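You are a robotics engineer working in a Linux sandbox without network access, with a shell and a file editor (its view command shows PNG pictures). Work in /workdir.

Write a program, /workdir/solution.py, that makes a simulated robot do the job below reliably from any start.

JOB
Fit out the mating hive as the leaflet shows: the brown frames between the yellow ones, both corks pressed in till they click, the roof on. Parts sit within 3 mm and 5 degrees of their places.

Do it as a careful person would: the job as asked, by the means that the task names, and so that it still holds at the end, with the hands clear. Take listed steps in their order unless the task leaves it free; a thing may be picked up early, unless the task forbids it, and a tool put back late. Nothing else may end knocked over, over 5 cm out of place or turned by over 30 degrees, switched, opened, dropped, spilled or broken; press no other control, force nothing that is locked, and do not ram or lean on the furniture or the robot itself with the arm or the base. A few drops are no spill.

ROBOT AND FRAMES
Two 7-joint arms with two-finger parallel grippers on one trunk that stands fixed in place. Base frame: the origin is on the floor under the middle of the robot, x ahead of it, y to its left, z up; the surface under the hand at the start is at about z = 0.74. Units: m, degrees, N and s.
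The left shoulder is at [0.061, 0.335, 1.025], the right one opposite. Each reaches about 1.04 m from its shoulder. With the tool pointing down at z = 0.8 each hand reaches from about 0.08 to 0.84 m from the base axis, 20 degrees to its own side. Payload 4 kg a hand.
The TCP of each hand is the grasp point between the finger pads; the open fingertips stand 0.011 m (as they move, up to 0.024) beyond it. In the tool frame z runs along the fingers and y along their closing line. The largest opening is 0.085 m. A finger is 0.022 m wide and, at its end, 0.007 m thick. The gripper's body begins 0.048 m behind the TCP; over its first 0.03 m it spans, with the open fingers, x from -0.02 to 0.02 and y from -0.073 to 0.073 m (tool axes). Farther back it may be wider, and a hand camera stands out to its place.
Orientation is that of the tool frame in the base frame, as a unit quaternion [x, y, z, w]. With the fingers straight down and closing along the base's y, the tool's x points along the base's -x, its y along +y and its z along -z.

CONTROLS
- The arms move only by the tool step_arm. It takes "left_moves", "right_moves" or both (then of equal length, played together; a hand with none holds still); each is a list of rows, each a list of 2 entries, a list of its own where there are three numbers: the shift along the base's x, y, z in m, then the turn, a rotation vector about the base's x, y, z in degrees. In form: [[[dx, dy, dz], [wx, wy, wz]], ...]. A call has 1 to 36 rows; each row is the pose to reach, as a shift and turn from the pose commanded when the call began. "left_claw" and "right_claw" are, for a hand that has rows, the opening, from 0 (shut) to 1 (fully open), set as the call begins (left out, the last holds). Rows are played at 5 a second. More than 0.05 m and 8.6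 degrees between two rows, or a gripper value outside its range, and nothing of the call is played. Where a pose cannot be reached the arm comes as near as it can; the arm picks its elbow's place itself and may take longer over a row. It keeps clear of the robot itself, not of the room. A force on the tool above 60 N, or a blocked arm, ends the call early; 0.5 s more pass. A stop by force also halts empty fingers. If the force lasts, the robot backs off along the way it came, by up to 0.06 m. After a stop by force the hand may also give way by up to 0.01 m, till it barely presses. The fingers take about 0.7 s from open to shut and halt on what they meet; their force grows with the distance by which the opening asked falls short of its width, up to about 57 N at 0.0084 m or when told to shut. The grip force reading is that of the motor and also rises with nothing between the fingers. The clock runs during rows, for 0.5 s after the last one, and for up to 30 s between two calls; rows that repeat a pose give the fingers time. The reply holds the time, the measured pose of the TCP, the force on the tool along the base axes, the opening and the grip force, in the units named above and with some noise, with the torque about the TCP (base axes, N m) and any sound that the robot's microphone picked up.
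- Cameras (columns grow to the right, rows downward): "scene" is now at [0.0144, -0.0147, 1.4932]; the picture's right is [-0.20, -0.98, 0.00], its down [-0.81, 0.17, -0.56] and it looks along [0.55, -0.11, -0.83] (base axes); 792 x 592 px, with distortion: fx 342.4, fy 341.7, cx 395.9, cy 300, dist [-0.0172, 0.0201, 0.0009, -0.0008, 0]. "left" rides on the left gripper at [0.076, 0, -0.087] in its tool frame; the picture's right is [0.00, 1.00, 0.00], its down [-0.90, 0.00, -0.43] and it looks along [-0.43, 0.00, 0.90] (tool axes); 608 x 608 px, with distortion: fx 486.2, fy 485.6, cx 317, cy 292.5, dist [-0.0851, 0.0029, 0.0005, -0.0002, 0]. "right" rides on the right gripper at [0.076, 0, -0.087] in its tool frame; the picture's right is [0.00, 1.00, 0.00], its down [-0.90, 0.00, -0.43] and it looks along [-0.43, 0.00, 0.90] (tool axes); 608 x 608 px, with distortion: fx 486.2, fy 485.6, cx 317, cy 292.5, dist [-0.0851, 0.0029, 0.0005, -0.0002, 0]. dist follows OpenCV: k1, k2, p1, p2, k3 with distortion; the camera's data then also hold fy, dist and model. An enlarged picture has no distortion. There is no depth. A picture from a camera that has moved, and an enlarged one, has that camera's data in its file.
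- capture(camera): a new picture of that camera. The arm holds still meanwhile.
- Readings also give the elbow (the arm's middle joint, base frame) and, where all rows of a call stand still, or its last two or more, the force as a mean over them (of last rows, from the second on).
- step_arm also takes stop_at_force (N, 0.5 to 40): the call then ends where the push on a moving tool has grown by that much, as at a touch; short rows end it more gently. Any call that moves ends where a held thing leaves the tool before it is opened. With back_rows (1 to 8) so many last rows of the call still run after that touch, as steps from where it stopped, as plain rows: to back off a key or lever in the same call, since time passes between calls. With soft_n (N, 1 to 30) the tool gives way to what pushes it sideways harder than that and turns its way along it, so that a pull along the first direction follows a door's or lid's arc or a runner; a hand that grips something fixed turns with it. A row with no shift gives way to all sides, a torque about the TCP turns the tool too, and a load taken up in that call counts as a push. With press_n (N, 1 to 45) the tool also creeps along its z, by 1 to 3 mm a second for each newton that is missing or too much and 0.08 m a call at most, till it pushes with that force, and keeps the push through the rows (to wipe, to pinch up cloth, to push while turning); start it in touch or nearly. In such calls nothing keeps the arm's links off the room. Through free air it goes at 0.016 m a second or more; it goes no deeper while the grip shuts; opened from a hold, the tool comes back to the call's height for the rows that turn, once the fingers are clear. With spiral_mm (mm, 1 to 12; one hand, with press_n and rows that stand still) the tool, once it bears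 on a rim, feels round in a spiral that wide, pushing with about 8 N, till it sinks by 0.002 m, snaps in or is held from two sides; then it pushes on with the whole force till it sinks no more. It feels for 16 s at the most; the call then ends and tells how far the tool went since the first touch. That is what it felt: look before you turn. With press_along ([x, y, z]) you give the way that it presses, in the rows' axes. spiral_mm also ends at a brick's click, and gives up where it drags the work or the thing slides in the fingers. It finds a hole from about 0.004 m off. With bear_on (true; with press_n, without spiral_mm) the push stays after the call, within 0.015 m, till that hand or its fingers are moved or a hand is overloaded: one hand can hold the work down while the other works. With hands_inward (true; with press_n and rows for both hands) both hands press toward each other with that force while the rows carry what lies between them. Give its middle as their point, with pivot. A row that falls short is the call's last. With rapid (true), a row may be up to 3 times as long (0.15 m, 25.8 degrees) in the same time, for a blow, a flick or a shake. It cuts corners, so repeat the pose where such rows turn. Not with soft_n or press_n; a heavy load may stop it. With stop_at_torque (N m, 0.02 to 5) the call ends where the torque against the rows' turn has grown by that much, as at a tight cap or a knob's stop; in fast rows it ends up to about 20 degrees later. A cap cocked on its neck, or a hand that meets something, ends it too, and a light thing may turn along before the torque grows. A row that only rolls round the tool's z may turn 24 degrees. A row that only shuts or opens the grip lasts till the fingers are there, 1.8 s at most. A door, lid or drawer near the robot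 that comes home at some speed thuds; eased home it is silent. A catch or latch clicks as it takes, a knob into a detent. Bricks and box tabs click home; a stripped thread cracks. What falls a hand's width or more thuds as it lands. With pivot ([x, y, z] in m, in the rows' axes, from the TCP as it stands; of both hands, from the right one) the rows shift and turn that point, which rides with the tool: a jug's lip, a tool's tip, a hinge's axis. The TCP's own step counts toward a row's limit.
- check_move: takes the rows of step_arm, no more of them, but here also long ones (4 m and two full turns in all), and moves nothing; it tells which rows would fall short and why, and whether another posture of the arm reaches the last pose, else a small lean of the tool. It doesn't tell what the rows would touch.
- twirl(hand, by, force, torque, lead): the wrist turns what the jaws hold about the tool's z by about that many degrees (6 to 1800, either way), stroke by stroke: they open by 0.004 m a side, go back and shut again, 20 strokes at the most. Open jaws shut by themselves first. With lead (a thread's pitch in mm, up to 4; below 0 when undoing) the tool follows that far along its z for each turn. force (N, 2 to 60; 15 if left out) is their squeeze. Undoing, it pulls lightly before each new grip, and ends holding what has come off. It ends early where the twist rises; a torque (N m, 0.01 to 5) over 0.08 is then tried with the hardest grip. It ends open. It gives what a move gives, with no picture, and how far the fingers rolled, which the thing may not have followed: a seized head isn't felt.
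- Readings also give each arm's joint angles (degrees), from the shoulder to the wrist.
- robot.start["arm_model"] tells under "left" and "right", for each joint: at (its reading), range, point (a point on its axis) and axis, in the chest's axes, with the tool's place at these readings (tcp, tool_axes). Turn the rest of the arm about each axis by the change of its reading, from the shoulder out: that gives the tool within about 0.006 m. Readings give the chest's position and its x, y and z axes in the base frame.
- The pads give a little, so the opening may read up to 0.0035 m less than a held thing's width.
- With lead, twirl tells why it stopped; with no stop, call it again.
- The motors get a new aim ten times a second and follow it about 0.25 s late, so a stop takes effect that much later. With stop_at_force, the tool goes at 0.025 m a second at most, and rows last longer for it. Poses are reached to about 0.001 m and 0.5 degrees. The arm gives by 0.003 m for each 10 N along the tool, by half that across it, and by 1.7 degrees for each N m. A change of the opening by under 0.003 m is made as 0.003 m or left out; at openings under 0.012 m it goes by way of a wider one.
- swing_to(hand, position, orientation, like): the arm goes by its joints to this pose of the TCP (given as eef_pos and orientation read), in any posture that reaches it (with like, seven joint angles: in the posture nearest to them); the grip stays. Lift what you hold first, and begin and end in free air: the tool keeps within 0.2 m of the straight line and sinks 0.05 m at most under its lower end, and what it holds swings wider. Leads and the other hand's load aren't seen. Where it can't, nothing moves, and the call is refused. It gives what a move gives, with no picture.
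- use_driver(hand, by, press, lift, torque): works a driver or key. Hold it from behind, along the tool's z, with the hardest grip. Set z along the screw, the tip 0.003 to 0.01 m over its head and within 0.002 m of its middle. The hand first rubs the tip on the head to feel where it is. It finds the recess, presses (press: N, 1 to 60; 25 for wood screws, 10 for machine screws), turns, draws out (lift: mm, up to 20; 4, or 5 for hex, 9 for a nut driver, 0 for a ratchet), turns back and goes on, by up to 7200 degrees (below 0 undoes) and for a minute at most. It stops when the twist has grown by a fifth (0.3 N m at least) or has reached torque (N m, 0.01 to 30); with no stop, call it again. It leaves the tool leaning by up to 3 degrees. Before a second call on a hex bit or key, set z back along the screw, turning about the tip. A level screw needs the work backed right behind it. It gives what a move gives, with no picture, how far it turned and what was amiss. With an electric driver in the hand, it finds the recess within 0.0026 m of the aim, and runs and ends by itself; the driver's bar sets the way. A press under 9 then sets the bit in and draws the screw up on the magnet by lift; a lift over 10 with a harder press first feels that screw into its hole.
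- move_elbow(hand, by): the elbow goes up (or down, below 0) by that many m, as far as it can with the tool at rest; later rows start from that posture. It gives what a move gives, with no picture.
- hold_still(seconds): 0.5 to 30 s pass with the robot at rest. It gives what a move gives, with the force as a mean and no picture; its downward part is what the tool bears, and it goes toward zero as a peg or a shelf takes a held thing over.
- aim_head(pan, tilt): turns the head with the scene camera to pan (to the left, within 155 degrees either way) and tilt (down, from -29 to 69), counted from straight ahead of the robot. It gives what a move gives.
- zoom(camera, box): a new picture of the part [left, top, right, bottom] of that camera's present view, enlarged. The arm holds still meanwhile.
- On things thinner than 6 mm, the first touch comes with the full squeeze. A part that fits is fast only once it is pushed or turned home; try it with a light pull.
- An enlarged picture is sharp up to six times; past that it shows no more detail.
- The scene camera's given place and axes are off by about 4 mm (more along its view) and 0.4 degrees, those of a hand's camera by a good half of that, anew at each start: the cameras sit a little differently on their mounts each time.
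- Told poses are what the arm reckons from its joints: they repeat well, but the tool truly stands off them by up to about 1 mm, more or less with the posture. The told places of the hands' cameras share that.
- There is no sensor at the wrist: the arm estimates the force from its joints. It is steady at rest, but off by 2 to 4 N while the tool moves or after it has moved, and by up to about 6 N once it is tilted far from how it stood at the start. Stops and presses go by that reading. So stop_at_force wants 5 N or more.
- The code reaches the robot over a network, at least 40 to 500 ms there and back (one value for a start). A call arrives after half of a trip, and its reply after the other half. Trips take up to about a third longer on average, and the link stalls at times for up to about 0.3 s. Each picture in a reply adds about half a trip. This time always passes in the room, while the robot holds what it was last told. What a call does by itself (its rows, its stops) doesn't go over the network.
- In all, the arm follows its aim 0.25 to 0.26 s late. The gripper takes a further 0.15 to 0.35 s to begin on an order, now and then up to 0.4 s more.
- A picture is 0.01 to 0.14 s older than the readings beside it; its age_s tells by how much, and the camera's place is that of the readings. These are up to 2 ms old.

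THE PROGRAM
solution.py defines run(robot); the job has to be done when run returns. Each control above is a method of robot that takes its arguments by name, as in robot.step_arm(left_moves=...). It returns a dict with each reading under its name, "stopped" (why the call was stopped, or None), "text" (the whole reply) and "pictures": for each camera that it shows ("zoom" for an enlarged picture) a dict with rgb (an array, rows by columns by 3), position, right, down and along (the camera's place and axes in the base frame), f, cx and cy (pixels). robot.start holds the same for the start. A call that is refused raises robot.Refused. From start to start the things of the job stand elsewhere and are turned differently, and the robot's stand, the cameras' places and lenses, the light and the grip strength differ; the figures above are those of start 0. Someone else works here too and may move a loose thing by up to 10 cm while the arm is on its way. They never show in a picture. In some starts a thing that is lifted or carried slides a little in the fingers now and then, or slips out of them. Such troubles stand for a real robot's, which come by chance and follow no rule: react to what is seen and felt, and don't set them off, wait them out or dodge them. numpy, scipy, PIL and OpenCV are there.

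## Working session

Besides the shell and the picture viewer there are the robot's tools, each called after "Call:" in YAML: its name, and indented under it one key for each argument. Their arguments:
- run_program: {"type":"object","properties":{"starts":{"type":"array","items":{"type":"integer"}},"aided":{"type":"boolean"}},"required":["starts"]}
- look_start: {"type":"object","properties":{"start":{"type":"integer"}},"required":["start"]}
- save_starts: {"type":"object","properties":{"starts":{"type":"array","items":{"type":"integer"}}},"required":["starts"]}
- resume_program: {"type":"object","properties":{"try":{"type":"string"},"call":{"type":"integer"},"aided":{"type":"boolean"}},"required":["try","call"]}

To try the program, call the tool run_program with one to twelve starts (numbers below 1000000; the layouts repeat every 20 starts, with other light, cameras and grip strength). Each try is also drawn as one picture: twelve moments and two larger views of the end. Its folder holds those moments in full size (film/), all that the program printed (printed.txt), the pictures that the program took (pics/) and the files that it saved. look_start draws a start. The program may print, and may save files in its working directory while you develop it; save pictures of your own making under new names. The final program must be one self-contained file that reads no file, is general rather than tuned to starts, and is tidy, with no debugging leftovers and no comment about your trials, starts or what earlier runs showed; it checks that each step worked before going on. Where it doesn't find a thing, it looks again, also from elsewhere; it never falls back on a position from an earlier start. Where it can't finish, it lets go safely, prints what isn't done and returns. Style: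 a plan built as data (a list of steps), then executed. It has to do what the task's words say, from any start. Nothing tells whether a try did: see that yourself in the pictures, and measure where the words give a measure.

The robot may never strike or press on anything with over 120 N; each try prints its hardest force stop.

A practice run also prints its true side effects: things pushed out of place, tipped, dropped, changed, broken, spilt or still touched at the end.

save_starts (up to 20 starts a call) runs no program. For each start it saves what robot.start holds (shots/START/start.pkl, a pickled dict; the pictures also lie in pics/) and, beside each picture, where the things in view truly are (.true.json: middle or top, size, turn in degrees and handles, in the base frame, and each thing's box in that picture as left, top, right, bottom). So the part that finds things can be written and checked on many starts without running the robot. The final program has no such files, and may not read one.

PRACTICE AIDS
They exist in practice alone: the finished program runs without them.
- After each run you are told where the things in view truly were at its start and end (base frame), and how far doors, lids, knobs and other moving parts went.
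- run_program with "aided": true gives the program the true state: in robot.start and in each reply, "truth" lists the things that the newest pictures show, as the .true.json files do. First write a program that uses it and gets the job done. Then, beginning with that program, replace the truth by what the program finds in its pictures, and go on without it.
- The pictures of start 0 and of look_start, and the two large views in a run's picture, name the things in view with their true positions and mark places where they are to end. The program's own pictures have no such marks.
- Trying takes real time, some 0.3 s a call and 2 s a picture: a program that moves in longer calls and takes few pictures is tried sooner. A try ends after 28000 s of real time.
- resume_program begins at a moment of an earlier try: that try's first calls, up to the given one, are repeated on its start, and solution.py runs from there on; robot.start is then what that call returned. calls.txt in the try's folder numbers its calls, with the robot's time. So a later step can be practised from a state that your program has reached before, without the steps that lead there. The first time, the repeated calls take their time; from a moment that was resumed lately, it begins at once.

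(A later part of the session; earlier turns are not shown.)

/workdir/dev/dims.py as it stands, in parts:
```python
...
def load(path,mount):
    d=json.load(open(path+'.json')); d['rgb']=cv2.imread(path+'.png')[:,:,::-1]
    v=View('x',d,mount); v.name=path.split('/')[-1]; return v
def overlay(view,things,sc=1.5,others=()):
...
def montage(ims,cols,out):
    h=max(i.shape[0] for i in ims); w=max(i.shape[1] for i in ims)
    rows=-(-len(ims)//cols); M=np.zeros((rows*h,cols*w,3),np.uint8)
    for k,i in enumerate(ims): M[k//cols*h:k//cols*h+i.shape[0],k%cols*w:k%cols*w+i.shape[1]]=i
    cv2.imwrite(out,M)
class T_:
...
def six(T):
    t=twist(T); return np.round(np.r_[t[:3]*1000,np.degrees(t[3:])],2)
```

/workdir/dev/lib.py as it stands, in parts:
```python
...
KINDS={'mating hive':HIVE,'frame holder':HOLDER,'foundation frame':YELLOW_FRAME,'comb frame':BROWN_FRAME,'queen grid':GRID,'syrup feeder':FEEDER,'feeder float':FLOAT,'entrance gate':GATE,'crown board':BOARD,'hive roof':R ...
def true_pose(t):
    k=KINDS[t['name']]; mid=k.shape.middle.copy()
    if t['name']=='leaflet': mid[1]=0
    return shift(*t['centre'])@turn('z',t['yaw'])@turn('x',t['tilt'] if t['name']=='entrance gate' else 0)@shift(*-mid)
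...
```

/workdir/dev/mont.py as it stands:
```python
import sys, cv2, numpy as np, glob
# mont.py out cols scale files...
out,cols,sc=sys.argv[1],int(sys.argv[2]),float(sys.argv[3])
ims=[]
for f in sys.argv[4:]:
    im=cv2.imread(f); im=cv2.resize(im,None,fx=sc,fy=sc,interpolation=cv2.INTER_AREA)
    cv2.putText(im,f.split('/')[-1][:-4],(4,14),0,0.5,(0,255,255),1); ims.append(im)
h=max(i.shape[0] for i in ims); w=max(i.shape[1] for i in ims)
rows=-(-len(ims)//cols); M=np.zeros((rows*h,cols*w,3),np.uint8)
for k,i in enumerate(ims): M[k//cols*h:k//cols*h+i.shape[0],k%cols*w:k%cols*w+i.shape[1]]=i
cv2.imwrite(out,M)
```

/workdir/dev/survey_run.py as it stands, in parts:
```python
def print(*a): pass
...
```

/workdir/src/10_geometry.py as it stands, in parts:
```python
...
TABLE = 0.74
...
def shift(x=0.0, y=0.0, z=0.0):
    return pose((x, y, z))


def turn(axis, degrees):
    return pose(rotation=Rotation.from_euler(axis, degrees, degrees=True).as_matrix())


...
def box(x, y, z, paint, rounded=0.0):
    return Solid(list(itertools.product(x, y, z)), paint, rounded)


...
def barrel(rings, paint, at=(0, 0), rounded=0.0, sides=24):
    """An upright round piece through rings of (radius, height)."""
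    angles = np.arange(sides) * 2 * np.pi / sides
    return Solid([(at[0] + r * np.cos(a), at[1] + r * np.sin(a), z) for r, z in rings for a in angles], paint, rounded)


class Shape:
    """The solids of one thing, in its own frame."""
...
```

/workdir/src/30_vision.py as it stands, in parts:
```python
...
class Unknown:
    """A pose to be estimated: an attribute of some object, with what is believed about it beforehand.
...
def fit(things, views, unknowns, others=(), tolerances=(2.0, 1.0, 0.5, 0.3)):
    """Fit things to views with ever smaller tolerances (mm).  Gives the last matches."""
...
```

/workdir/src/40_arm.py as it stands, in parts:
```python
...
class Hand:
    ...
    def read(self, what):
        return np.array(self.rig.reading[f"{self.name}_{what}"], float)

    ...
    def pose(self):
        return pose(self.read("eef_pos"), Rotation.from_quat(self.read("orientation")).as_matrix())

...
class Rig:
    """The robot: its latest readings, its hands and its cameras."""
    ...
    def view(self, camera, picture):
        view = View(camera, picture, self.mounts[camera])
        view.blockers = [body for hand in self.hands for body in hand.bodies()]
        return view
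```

Call:
run_program:
  starts: [1,3,5,7,10,13,14,17,19]
  aided: true

```text
start 1: the program ran to its end; ended at 25 s after 14 calls; force stops 0; side effects: none; picture: runs/007_start1/film.png
truly, at the start (base frame, m): mating hive middle [0.454, -0.032, 0.802], turned -83.0 degrees; foundation frame middle [0.564, 0.249, 0.811], turned -86.0 degrees; comb frame middle [0.557, 0.349, 0.811], turned -86.0 degrees; comb frame middle [0.561, 0.299, 0.811], turned -86.0 degrees; foundation frame middle [0.568, 0.2, 0.811], turned -86.0 degrees; queen grid middle [0.571, 0.158, 0.807], turned -86.0 degrees; syrup feeder middle [0.481, 0.492, 0.79], turned -91.0 degrees; feeder float middle [0.343, 0.391, 0.791], turned 136.0 degrees; entrance gate middle [0.374, 0.28, 0.745], turned -69.0 degrees; crown board middle [0.665, -0.368, 0.752], turned 83.0 degrees; hive roof middle [0.377, -0.335, 0.781], turned -102.0 degrees; feed hole cork middle [0.29, 0.012, 0.751], turned -106.0 degrees; feed hole cork middle [0.303, -0.088, 0.751], turned 44.0 degrees; gate rest middle [0.36, 0.165, 0.753], turned -90.0 degrees; frame holder middle [0.564, 0.259, 0.802], turned -86.0 degrees
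truly, at the end (base frame, m): mating hive middle [0.454, -0.032, 0.802], turned -83.0 degrees; foundation frame middle [0.564, 0.249, 0.811], turned -86.0 degrees; comb frame middle [0.557, 0.349, 0.811], turned -86.0 degrees; comb frame middle [0.561, 0.299, 0.811], turned -86.0 degrees; foundation frame middle [0.568, 0.2, 0.811], turned -86.0 degrees; queen grid middle [0.571, 0.158, 0.807], turned -86.0 degrees; syrup feeder middle [0.481, 0.492, 0.79], turned -91.0 degrees; feeder float middle [0.343, 0.391, 0.791], turned 136.0 degrees; entrance gate middle [0.374, 0.28, 0.745], turned -69.0 degrees; crown board middle [0.665, -0.368, 0.752], turned 83.0 degrees; hive roof middle [0.377, -0.335, 0.781], turned -102.0 degrees; feed hole cork middle [0.29, 0.012, 0.751], turned -106.0 degrees; feed hole cork middle [0.303, -0.088, 0.751], turned 44.0 degrees; leaflet middle [0.837, 0.039, 0.873], turned -82.0 degrees; frame holder middle [0.564, 0.259, 0.802], turned -86.0 degrees

start 3: the program ran to its end; ended at 25 s after 14 calls; force stops 0; side effects: none; picture: runs/007_start3/film.png
truly, at the start (base frame, m): mating hive middle [0.451, -0.072, 0.802], turned -91.0 degrees; foundation frame middle [0.593, 0.232, 0.811], turned -87.0 degrees; comb frame middle [0.587, 0.332, 0.811], turned -87.0 degrees; comb frame middle [0.59, 0.282, 0.811], turned -87.0 degrees; foundation frame middle [0.596, 0.182, 0.811], turned -87.0 degrees; queen grid middle [0.599, 0.14, 0.807], turned -87.0 degrees; syrup feeder middle [0.327, 0.403, 0.79], turned 151.0 degrees; feeder float middle [0.359, 0.244, 0.791], turned 109.0 degrees; entrance gate middle [0.296, -0.014, 0.745], turned 148.0 degrees; crown board middle [0.712, -0.339, 0.752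], turned -180.0 degrees; hive roof middle [0.36, -0.377, 0.781], turned -90.0 degrees; feed hole cork middle [0.276, -0.085, 0.751], turned -83.0 degrees; feed hole cork middle [0.301, -0.185, 0.751], turned -121.0 degrees; frame holder middle [0.593, 0.242, 0.802], turned -87.0 degrees; gate rest middle [0.36, 0.115, 0.753], turned -90.0 degrees; leaflet middle [0.819, 0.001, 0.873], turned -85.0 degrees
truly, at the end (base frame, m): mating hive middle [0.451, -0.072, 0.802], turned -91.0 degrees; foundation frame middle [0.593, 0.232, 0.811], turned -87.0 degrees; comb frame middle [0.587, 0.332, 0.811], turned -87.0 degrees; comb frame middle [0.59, 0.282, 0.811], turned -87.0 degrees; foundation frame middle [0.596, 0.182, 0.811], turned -87.0 degrees; queen grid middle [0.599, 0.14, 0.807], turned -87.0 degrees; syrup feeder middle [0.327, 0.403, 0.79], turned 151.0 degrees; feeder float middle [0.359, 0.244, 0.791], turned 109.0 degrees; entrance gate middle [0.296, -0.014, 0.745], turned 148.0 degrees; crown board middle [0.712, -0.339, 0.752], turned -180.0 degrees; hive roof middle [0.36, -0.377, 0.781], turned -90.0 degrees; feed hole cork middle [0.276, -0.085, 0.751], turned -83.0 degrees; feed hole cork middle [0.301, -0.185, 0.751], turned -121.0 degrees; leaflet middle [0.819, 0.001, 0.873], turned -85.0 degrees; frame holder middle [0.593, 0.242, 0.802], turned -87.0 degrees

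start 5: the program ran to its end; ended at 24 s after 14 calls; force stops 0; side effects: none; picture: runs/007_start5/film.png
truly, at the start (base frame, m): mating hive middle [0.557, 0.032, 0.802], turned -98.0 degrees; foundation frame middle [0.585, 0.351, 0.811], turned -90.0 degrees; comb frame middle [0.585, 0.451, 0.811], turned -90.0 degrees; comb frame middle [0.585, 0.401, 0.811], turned -90.0 degrees; foundation frame middle [0.585, 0.301, 0.811], turned -90.0 degrees; queen grid middle [0.585, 0.259, 0.807], turned -90.0 degrees; syrup feeder middle [0.42, 0.408, 0.79], turned 97.0 degrees; feeder float middle [0.713, 0.208, 0.791], turned 166.0 degrees; entrance gate middle [0.31, 0.216, 0.745], turned -146.0 degrees; crown board middle [0.639, -0.245, 0.752], turned 72.0 degrees; hive roof middle [0.42, -0.305, 0.781], turned -89.0 degrees; feed hole cork middle [0.339, 0.107, 0.751], turned -113.0 degrees; feed hole cork middle [0.408, 0.029, 0.751], turned -128.0 degrees; frame holder middle [0.585, 0.361, 0.802], turned -90.0 degrees; gate rest middle [0.41, 0.215, 0.753], turned -90.0 degrees; leaflet middle [0.887, 0.066, 0.873], turned -93.0 degrees
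truly, at the end (base frame, m): mating hive middle [0.557, 0.032, 0.802], turned -98.0 degrees; foundation frame middle [0.585, 0.351, 0.811], turned -90.0 degrees; comb frame middle [0.585, 0.451, 0.811], turned -90.0 degrees; comb frame middle [0.585, 0.401, 0.811], turned -90.0 degrees; foundation frame middle [0.585, 0.301, 0.811], turned -90.0 degrees; queen grid middle [0.585, 0.259, 0.807], turned -90.0 degrees; syrup feeder middle [0.42, 0.408, 0.79], turned 97.0 degrees; feeder float middle [0.713, 0.208, 0.791], turned 166.0 degrees; entrance gate middle [0.31, 0.216, 0.745], turned -146.0 degrees; crown board middle [0.639, -0.245, 0.752], turned 72.0 degrees; hive roof middle [0.42, -0.305, 0.781], turned -89.0 degrees; feed hole cork middle [0.339, 0.107, 0.751], turned -113.0 degrees; feed hole cork middle [0.408, 0.029, 0.751], turned -128.0 degrees; leaflet middle [0.887, 0.066, 0.873], turned -93.0 degrees

start 7: the program ran to its end; ended at 25 s after 14 calls; force stops 0; side effects: none; picture: runs/007_start7/film.png
truly, at the start (base frame, m): mating hive middle [0.506, -0.145, 0.802], turned -89.0 degrees; foundation frame middle [0.621, 0.143, 0.811], turned -80.0 degrees; comb frame middle [0.604, 0.242, 0.811], turned -80.0 degrees; comb frame middle [0.612, 0.193, 0.811], turned -80.0 degrees; foundation frame middle [0.629, 0.094, 0.811], turned -80.0 degrees; queen grid middle [0.636, 0.053, 0.807], turned -80.0 degrees; syrup feeder middle [0.462, 0.222, 0.79], turned 18.0 degrees; feeder float middle [0.302, 0.188, 0.791], turned 113.0 degrees; entrance gate middle [0.337, 0.302, 0.745], turned 134.0 degrees; crown board middle [0.666, -0.476, 0.752], turned -72.0 degrees; hive roof middle [0.359, -0.441, 0.781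], turned -90.0 degrees; feed hole cork middle [0.367, -0.05, 0.751], turned -65.0 degrees; feed hole cork middle [0.365, -0.169, 0.751], turned -86.0 degrees; gate rest middle [0.36, 0.065, 0.753], turned -90.0 degrees; frame holder middle [0.619, 0.153, 0.802], turned -80.0 degrees
truly, at the end (base frame, m): mating hive middle [0.506, -0.145, 0.802], turned -89.0 degrees; foundation frame middle [0.621, 0.143, 0.811], turned -80.0 degrees; comb frame middle [0.604, 0.242, 0.811], turned -80.0 degrees; comb frame middle [0.612, 0.193, 0.811], turned -80.0 degrees; foundation frame middle [0.629, 0.094, 0.811], turned -80.0 degrees; queen grid middle [0.636, 0.053, 0.807], turned -80.0 degrees; syrup feeder middle [0.462, 0.222, 0.79], turned 18.0 degrees; feeder float middle [0.302, 0.188, 0.791], turned 113.0 degrees; entrance gate middle [0.337, 0.302, 0.745], turned 134.0 degrees; crown board middle [0.666, -0.476, 0.752], turned -72.0 degrees; hive roof middle [0.359, -0.441, 0.781], turned -90.0 degrees; feed hole cork middle [0.367, -0.05, 0.751], turned -65.0 degrees; feed hole cork middle [0.365, -0.169, 0.751], turned -86.0 degrees; leaflet middle [0.833, -0.089, 0.873], turned -90.0 degrees; frame holder middle [0.619, 0.153, 0.802], turned -80.0 degrees

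start 10: the program ran to its end; ended at 25 s after 14 calls; force stops 0; side effects: none; picture: runs/007_start10/film.png
truly, at the start (base frame, m): mating hive middle [0.563, -0.069, 0.802], turned -90.0 degrees; foundation frame middle [0.688, 0.199, 0.811], turned -80.0 degrees; comb frame middle [0.671, 0.298, 0.811], turned -80.0 degrees; comb frame middle [0.68, 0.248, 0.811], turned -80.0 degrees; foundation frame middle [0.697, 0.15, 0.811], turned -80.0 degrees; queen grid middle [0.704, 0.109, 0.807], turned -80.0 degrees; syrup feeder middle [0.458, 0.222, 0.79], turned -66.0 degrees; feeder float middle [0.414, 0.03, 0.791], turned -43.0 degrees; entrance gate middle [0.753, -0.08, 0.745], turned 104.0 degrees; crown board middle [0.864, -0.345, 0.752], turned 167.0 degrees; hive roof middle [0.46, -0.352, 0.781], turned -90.0 degrees; feed hole cork middle [0.42, -0.066, 0.751], turned 131.0 degrees; feed hole cork middle [0.403, -0.154, 0.751], turned -99.0 degrees; gate rest middle [0.46, 0.115, 0.753], turned -90.0 degrees; frame holder middle [0.686, 0.209, 0.802], turned -80.0 degrees
truly, at the end (base frame, m): mating hive middle [0.563, -0.069, 0.802], turned -90.0 degrees; foundation frame middle [0.688, 0.199, 0.811], turned -80.0 degrees; comb frame middle [0.671, 0.298, 0.811], turned -80.0 degrees; comb frame middle [0.68, 0.248, 0.811], turned -80.0 degrees; foundation frame middle [0.697, 0.15, 0.811], turned -80.0 degrees; queen grid middle [0.704, 0.109, 0.807], turned -80.0 degrees; syrup feeder middle [0.458, 0.222, 0.79], turned -66.0 degrees; feeder float middle [0.414, 0.03, 0.791], turned -43.0 degrees; entrance gate middle [0.753, -0.08, 0.745], turned 104.0 degrees; crown board middle [0.864, -0.345, 0.752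], turned 167.0 degrees; hive roof middle [0.46, -0.352, 0.781], turned -90.0 degrees; feed hole cork middle [0.42, -0.066, 0.751], turned 131.0 degrees; feed hole cork middle [0.403, -0.154, 0.751], turned -99.0 degrees; leaflet middle [0.929, 0.035, 0.873], turned -82.0 degrees; frame holder middle [0.686, 0.209, 0.802], turned -80.0 degrees; gate rest middle [0.46, 0.115, 0.753], turned -90.0 degrees

start 13: the program ran to its end; ended at 24 s after 14 calls; force stops 0; side effects: none; picture: runs/007_start13/film.png
truly, at the start (base frame, m): mating hive middle [0.556, -0.057, 0.802], turned 97.0 degrees; foundation frame middle [0.512, 0.2, 0.811], turned -97.0 degrees; comb frame middle [0.523, 0.3, 0.811], turned -97.0 degrees; comb frame middle [0.518, 0.25, 0.811], turned -97.0 degrees; foundation frame middle [0.506, 0.151, 0.811], turned -97.0 degrees; queen grid middle [0.501, 0.109, 0.807], turned -97.0 degrees; syrup feeder middle [0.346, 0.326, 0.79], turned 51.0 degrees; feeder float middle [0.682, 0.142, 0.791], turned 57.0 degrees; entrance gate middle [0.329, -0.01, 0.745], turned -137.0 degrees; crown board middle [0.612, -0.347, 0.752], turned -72.0 degrees; hive roof middle [0.373, -0.365, 0.781], turned -97.0 degrees; feed hole cork middle [0.4, -0.166, 0.751], turned -79.0 degrees; feed hole cork middle [0.294, -0.167, 0.751], turned 33.0 degrees; frame holder middle [0.513, 0.21, 0.802], turned -97.0 degrees; gate rest middle [0.36, 0.115, 0.753], turned -90.0 degrees; leaflet middle [0.843, -0.026, 0.873], turned -87.0 degrees
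truly, at the end (base frame, m): mating hive middle [0.556, -0.057, 0.802], turned 97.0 degrees; foundation frame middle [0.512, 0.2, 0.811], turned -97.0 degrees; comb frame middle [0.523, 0.3, 0.811], turned -97.0 degrees; comb frame middle [0.518, 0.25, 0.811], turned -97.0 degrees; foundation frame middle [0.506, 0.151, 0.811], turned -97.0 degrees; queen grid middle [0.501, 0.109, 0.807], turned -97.0 degrees; syrup feeder middle [0.346, 0.326, 0.79], turned 51.0 degrees; feeder float middle [0.682, 0.142, 0.791], turned 57.0 degrees; entrance gate middle [0.329, -0.01, 0.745], turned -137.0 degrees; crown board middle [0.612, -0.347, 0.752], turned -72.0 degrees; hive roof middle [0.373, -0.365, 0.781], turned -97.0 degrees; feed hole cork middle [0.4, -0.166, 0.751], turned -79.0 degrees; feed hole cork middle [0.294, -0.167, 0.751], turned 33.0 degrees; leaflet middle [0.843, -0.026, 0.873], turned -87.0 degrees; frame holder middle [0.513, 0.21, 0.802], turned -97.0 degrees

start 14: the program ran to its end; ended at 26 s after 14 calls; force stops 0; side effects: none; picture: runs/007_start14/film.png
truly, at the start (base frame, m): mating hive middle [0.613, -0.093, 0.802], turned -94.0 degrees; foundation frame middle [0.64, 0.215, 0.811], turned -90.0 degrees; comb frame middle [0.64, 0.315, 0.811], turned -90.0 degrees; comb frame middle [0.64, 0.265, 0.811], turned -90.0 degrees; foundation frame middle [0.64, 0.165, 0.811], turned -90.0 degrees; queen grid middle [0.64, 0.123, 0.807], turned -90.0 degrees; syrup feeder middle [0.482, 0.366, 0.79], turned -14.0 degrees; feeder float middle [0.404, 0.289, 0.791], turned -177.0 degrees; entrance gate middle [0.773, 0.137, 0.745], turned -131.0 degrees; crown board middle [0.723, -0.466, 0.752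], turned 101.0 degrees; hive roof middle [0.465, -0.365, 0.781], turned -89.0 degrees; feed hole cork middle [0.399, -0.057, 0.751], turned -82.0 degrees; feed hole cork middle [0.479, -0.112, 0.751], turned 113.0 degrees; gate rest middle [0.46, 0.115, 0.753], turned -90.0 degrees; frame holder middle [0.64, 0.225, 0.802], turned -90.0 degrees
truly, at the end (base frame, m): mating hive middle [0.613, -0.093, 0.802], turned -94.0 degrees; foundation frame middle [0.64, 0.215, 0.811], turned -90.0 degrees; comb frame middle [0.64, 0.315, 0.811], turned -90.0 degrees; comb frame middle [0.64, 0.265, 0.811], turned -90.0 degrees; foundation frame middle [0.64, 0.165, 0.811], turned -90.0 degrees; queen grid middle [0.64, 0.123, 0.807], turned -90.0 degrees; syrup feeder middle [0.482, 0.366, 0.79], turned -14.0 degrees; feeder float middle [0.404, 0.289, 0.791], turned -177.0 degrees; entrance gate middle [0.773, 0.137, 0.745], turned -131.0 degrees; crown board middle [0.723, -0.466, 0.752], turned 101.0 degrees; hive roof middle [0.465, -0.365, 0.781], turned -89.0 degrees; feed hole cork middle [0.399, -0.057, 0.751], turned -82.0 degrees; feed hole cork middle [0.479, -0.112, 0.751], turned 113.0 degrees; leaflet middle [0.936, -0.056, 0.873], turned -95.0 degrees; frame holder middle [0.64, 0.225, 0.802], turned -90.0 degrees; gate rest middle [0.46, 0.115, 0.753], turned -90.0 degrees

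start 17: the program ran to its end; ended at 24 s after 14 calls; force stops 0; side effects: none; picture: runs/007_start17/film.png
truly, at the start (base frame, m): mating hive middle [0.466, -0.098, 0.802], turned -92.0 degrees; foundation frame middle [0.538, 0.164, 0.811], turned -86.0 degrees; comb frame middle [0.532, 0.264, 0.811], turned -86.0 degrees; comb frame middle [0.535, 0.214, 0.811], turned -86.0 degrees; foundation frame middle [0.541, 0.114, 0.811], turned -86.0 degrees; queen grid middle [0.544, 0.073, 0.807], turned -86.0 degrees; syrup feeder middle [0.344, 0.282, 0.79], turned 43.0 degrees; feeder float middle [0.238, 0.053, 0.791], turned 113.0 degrees; entrance gate middle [0.224, -0.024, 0.745], turned 76.0 degrees; crown board middle [0.561, -0.418, 0.752], turned -62.0 degrees; hive roof middle [0.329, -0.441, 0.781], turned -92.0 degrees; feed hole cork middle [0.327, -0.107, 0.751], turned 70.0 degrees; feed hole cork middle [0.352, -0.255, 0.751], turned -13.0 degrees; frame holder middle [0.538, 0.174, 0.802], turned -86.0 degrees; gate rest middle [0.31, 0.065, 0.753], turned -90.0 degrees
truly, at the end (base frame, m): mating hive middle [0.466, -0.098, 0.802], turned -92.0 degrees; foundation frame middle [0.538, 0.164, 0.811], turned -86.0 degrees; comb frame middle [0.532, 0.264, 0.811], turned -86.0 degrees; comb frame middle [0.535, 0.214, 0.811], turned -86.0 degrees; foundation frame middle [0.541, 0.114, 0.811], turned -86.0 degrees; queen grid middle [0.544, 0.073, 0.807], turned -86.0 degrees; syrup feeder middle [0.344, 0.282, 0.79], turned 43.0 degrees; feeder float middle [0.238, 0.053, 0.791], turned 113.0 degrees; entrance gate middle [0.224, -0.024, 0.745], turned 76.0 degrees; crown board middle [0.561, -0.418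, 0.752], turned -62.0 degrees; hive roof middle [0.329, -0.441, 0.781], turned -92.0 degrees; feed hole cork middle [0.327, -0.107, 0.751], turned 70.0 degrees; feed hole cork middle [0.352, -0.255, 0.751], turned -13.0 degrees; leaflet middle [0.808, -0.099, 0.873], turned -88.0 degrees; frame holder middle [0.538, 0.174, 0.802], turned -86.0 degrees

start 19: the program ran to its end; ended at 26 s after 14 calls; force stops 0; side effects: none; picture: runs/007_start19/film.png
truly, at the start (base frame, m): mating hive middle [0.616, 0.089, 0.802], turned -89.0 degrees; foundation frame middle [0.678, 0.353, 0.811], turned -65.0 degrees; comb frame middle [0.636, 0.444, 0.811], turned -65.0 degrees; comb frame middle [0.657, 0.398, 0.811], turned -65.0 degrees; foundation frame middle [0.698, 0.307, 0.811], turned -65.0 degrees; queen grid middle [0.716, 0.269, 0.807], turned -65.0 degrees; syrup feeder middle [0.464, 0.404, 0.79], turned 154.0 degrees; feeder float middle [0.733, 0.585, 0.791], turned 75.0 degrees; crown board middle [0.725, -0.21, 0.752], turned -90.0 degrees; hive roof middle [0.53, -0.233, 0.781], turned -85.0 degrees; feed hole cork middle [0.463, 0.163, 0.751], turned 57.0 degrees; feed hole cork middle [0.484, 0.054, 0.751], turned -105.0 degrees; gate rest middle [0.51, 0.265, 0.753], turned -90.0 degrees; frame holder middle [0.673, 0.362, 0.802], turned -65.0 degrees
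truly, at the end (base frame, m): mating hive middle [0.616, 0.089, 0.802], turned -89.0 degrees; foundation frame middle [0.678, 0.353, 0.811], turned -65.0 degrees; comb frame middle [0.636, 0.444, 0.811], turned -65.0 degrees; comb frame middle [0.657, 0.398, 0.811], turned -65.0 degrees; foundation frame middle [0.698, 0.307, 0.811], turned -65.0 degrees; queen grid middle [0.716, 0.269, 0.807], turned -65.0 degrees; syrup feeder middle [0.464, 0.404, 0.79], turned 154.0 degrees; feeder float middle [0.733, 0.585, 0.791], turned 75.0 degrees; entrance gate middle [0.757, 0.043, 0.745], turned 150.0 degrees; crown board middle [0.725, -0.21, 0.752], turned -90.0 degrees; hive roof middle [0.53, -0.233, 0.781], turned -85.0 degrees; feed hole cork middle [0.463, 0.163, 0.751], turned 57.0 degrees; feed hole cork middle [0.484, 0.054, 0.751], turned -105.0 degrees; leaflet middle [0.945, -0.001, 0.873], turned -98.0 degrees
```

```bash
cd /workdir; mkdir -p survey; for d in runs/006_start* runs/007_start*; do s=${d##*start}; cp -r $d/pics survey/$s; cp $d/survey.pkl survey/$s/; done; python dev/mont.py /tmp/m1.png 3 0.72 survey/14/006_scene.png survey/14/0{07,08,09,10,11,12}_zoom.png survey/14/01?_left.png; cat survey/14/007_zoom.json
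```

```text
{"position": [0.0179, -0.0001, 1.4957], "right": [-0.0008, -1.0, 0.0], "down": [-0.8087, 0.0007, -0.5883], "along": [0.5883, -0.0005, -0.8087], "f": 1006.7, "cx": 980.1, "cy": 75.3, "age_s": 0.038}
```

View /tmp/m1.png

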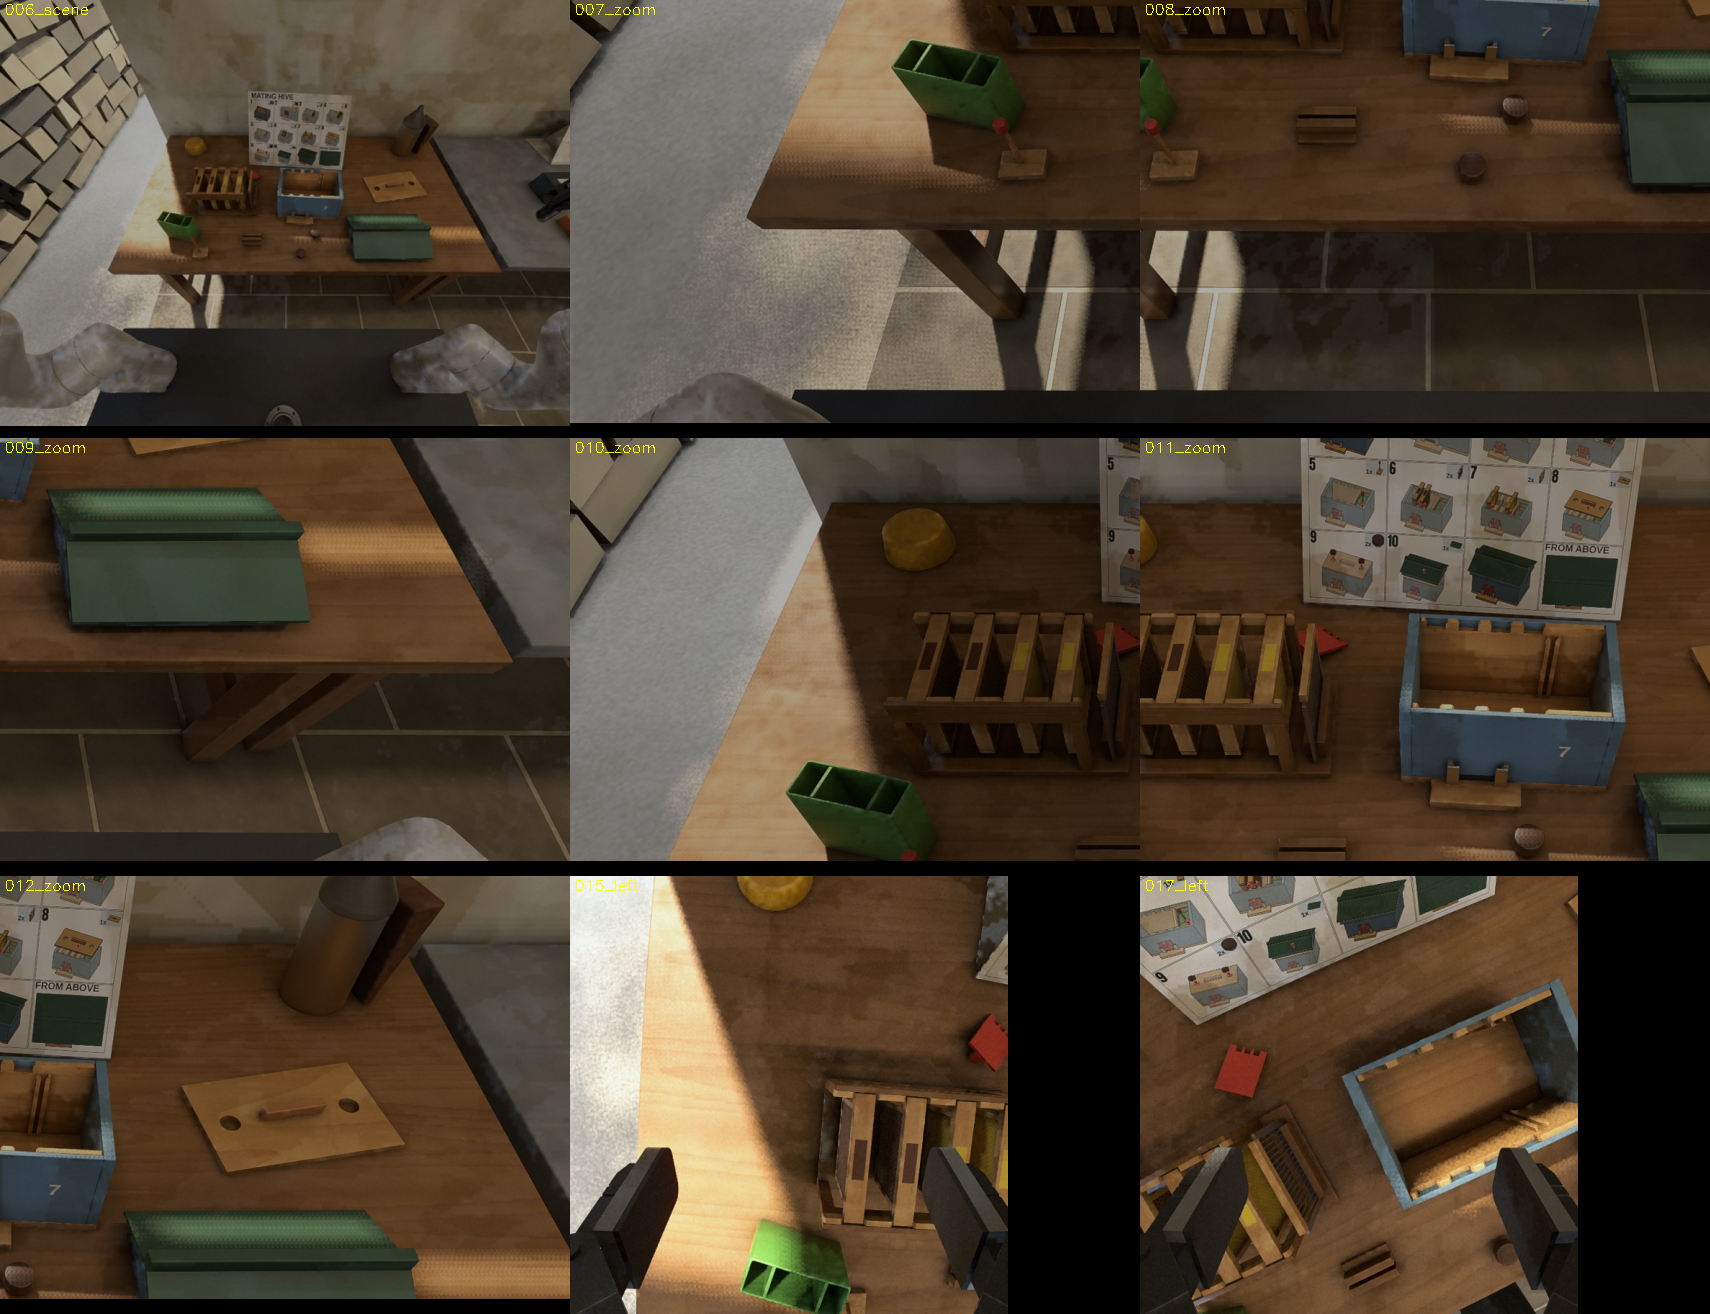

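```bash
cd /workdir; cat >> dev/lib.py <<'E'
LEAF={0:(0.879,-0.179,-91),1:(0.837,0.039,-82),3:(0.819,0.001,-85),5:(0.887,0.066,-93),6:(0.836,-0.104,-90),7:(0.833,-0.089,-90),10:(0.929,0.035,-82),13:(0.843,-0.026,-87),14:(0.936,-0.056,-95),16:(0.903,-0.115,-88),17:(0.808,-0.099,-88),19:(0.945,-0.001,-98),9:(0.799,0,-78)}
_truth=truth
def truth(s):
    s%=20; out=_truth(s); names=[t.name for t in out]
    def add(name,c,yaw,tilt=0):
        if name not in names:
            o=T_(KINDS[name].shape,true_pose(dict(name=name,centre=c,yaw=yaw,tilt=tilt))); o.name=name; out.append(o)
    if s in LEAF: add('leaflet',[*LEAF[s][:2],0.873],LEAF[s][2])
    if s==19: add('entrance gate',[0.757,0.043,0.745],150,67)
    if s==16: add('frame holder',[0.679,0.124,0.802],-90)
    return out
class FakeRobot:
    class Refused(Exception): pass
def survey_views(s):
    recs=pickle.load(open(f'/workdir/survey/{s}/survey.pkl','rb'))
    files=[f[:-4] for f in sorted(glob.glob(f'/workdir/survey/{s}/*.png')) if '/000_' not in f]
    rb=FakeRobot(); rb.start=pickle.load(open(f'/workdir/shots/{s}/start.pkl','rb')); rig=Rig(rb); V=[]
    for r,f in zip(recs,files):
        d=json.load(open(f+'.json')); d['rgb']=cv2.imread(f+'.png')[:,:,::-1]; rig.reading=r['reading']
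        v=rig.view(r['camera'],d); v.name=f'{s} '+f.split('/')[-1]; V.append(v)
    return rig,V
SURVEYED=[0,1,3,5,6,7,10,13,14,16,17,19]
E
cat > /tmp/t.py <<'E'
exec(open('/workdir/dev/lib.py').read())
ims=[]
for s in (1,10,19):
    rig,V=survey_views(s); th=truth(s)
    ims+= [overlay(V[5],[t for t in th if t.name=='leaflet'],0.8),overlay(V[6],[],0.8),overlay(V[8],[t for t in th if t.name=='leaflet'],0.8)]
montage(ims,3,'/tmp/m1.png')
E
python /tmp/t.py
```

```text
(no output)
```

View /tmp/m1.png

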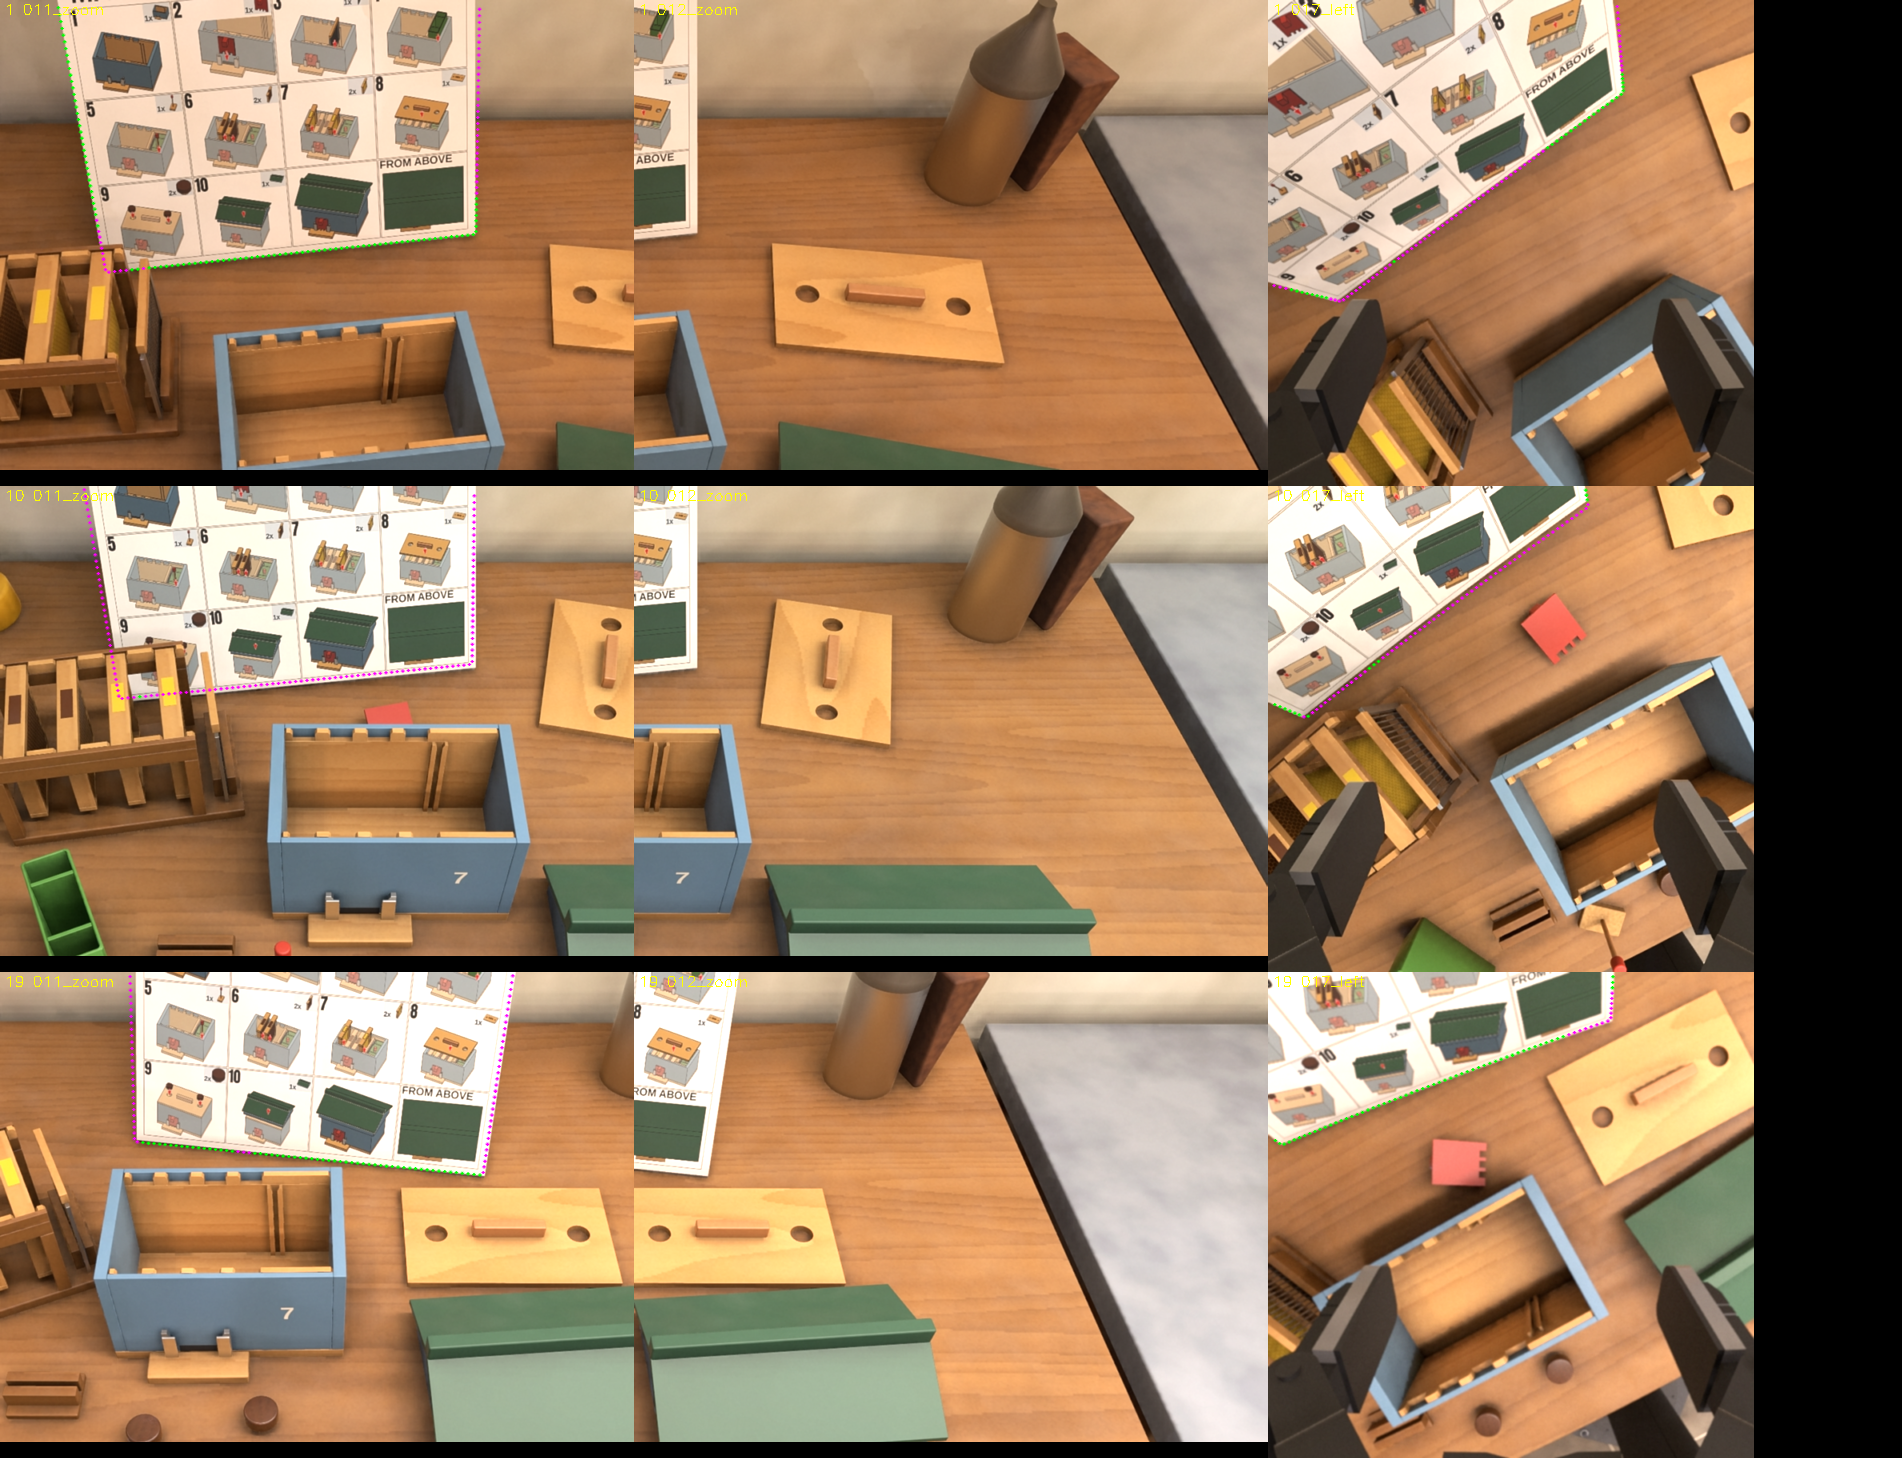

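```bash
cd /workdir; cat > /tmp/t.py <<'E'
exec(open('/workdir/dev/lib.py').read())
def make(P):
    return Shape([barrel([(P.r,0),(P.r,P.h)],'wood'),barrel([(P.r+1,P.h),(P.r2,P.h2)],'any'),barrel([(P.r2,P.h2),(9,P.h3)],'any'),box((P.b0,P.b1),(-P.w,P.w),(P.z0,P.z1),'brown',2)])
P=dict(r=45,h=150,r2=14,h2=200,h3=230,b0=52,b1=84,w=38,z0=15,z1=165)
ims=[]
for s,px in ((1,(418,212)),(10,(440,152)),(5,None),(17,None)):
    rig,V=survey_views(s); v=V[6]
    if px is None: ims.append(overlay(v,[],1.2)); continue
    ray=v.pose[:3,:3]@np.r_[(np.array(px)-v.centre)/v.focal,1]; p=v.pose[:3,3]+ray*(TABLE-v.pose[2,3])/ray[2]
    t=T_(make(NS(**P)),shift(*p)@turn('z',-55)); print(p)
    fit([t],[v],[Unknown(t,'pose',(8,8,1,.1,.1,20))],tolerances=(5,3,2,1)); print(six(t.pose))
    ims.append(overlay(v,[t],1.2))
montage([i[:400,200:800] for i in ims],2,'/tmp/m1.png')
E
python /tmp/t.py
```

```text
Traceback (most recent call last):
  File "/tmp/t.py", line 10, in <module>
    t=T_(make(NS(**P)),shift(*p)@turn('z',-55)); print(p)
              ^^
NameError: name 'NS' is not defined
```

View /tmp/m1.png

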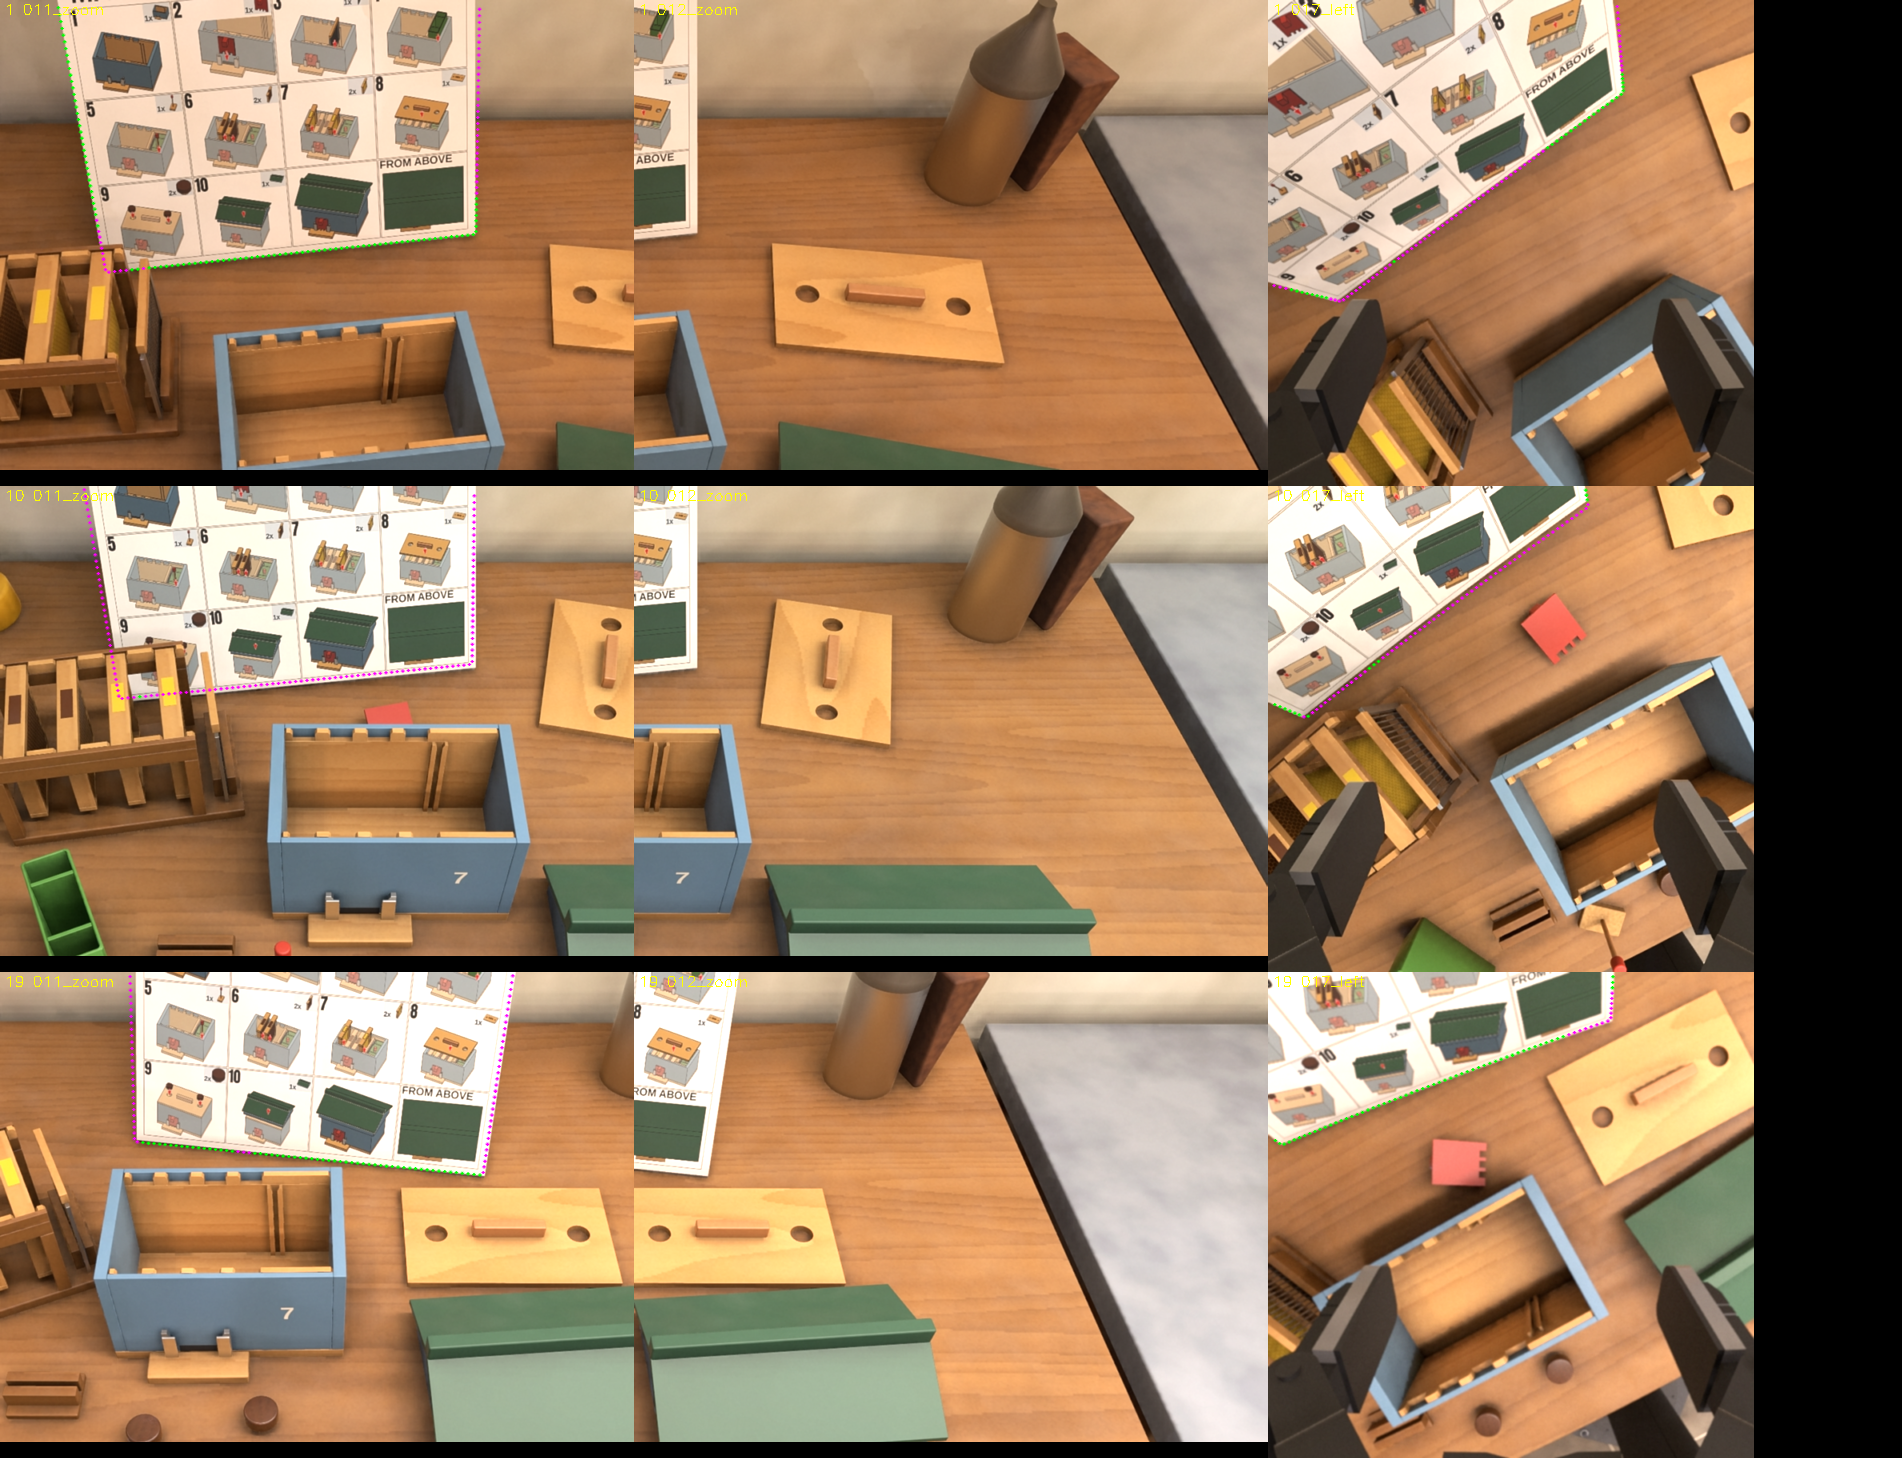

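```bash
cd /workdir; sed -i '1a from types import SimpleNamespace as NS' dev/lib.py; python /tmp/t.py
```

```text
[ 0.88056945 -0.5221527   0.74      ]
[ 876.68 -517.03  739.89   -0.     -0.    -60.54]
[ 0.97089015 -0.56928174  0.74      ]
[ 963.64 -568.    739.84    0.     -0.    -43.83]
```

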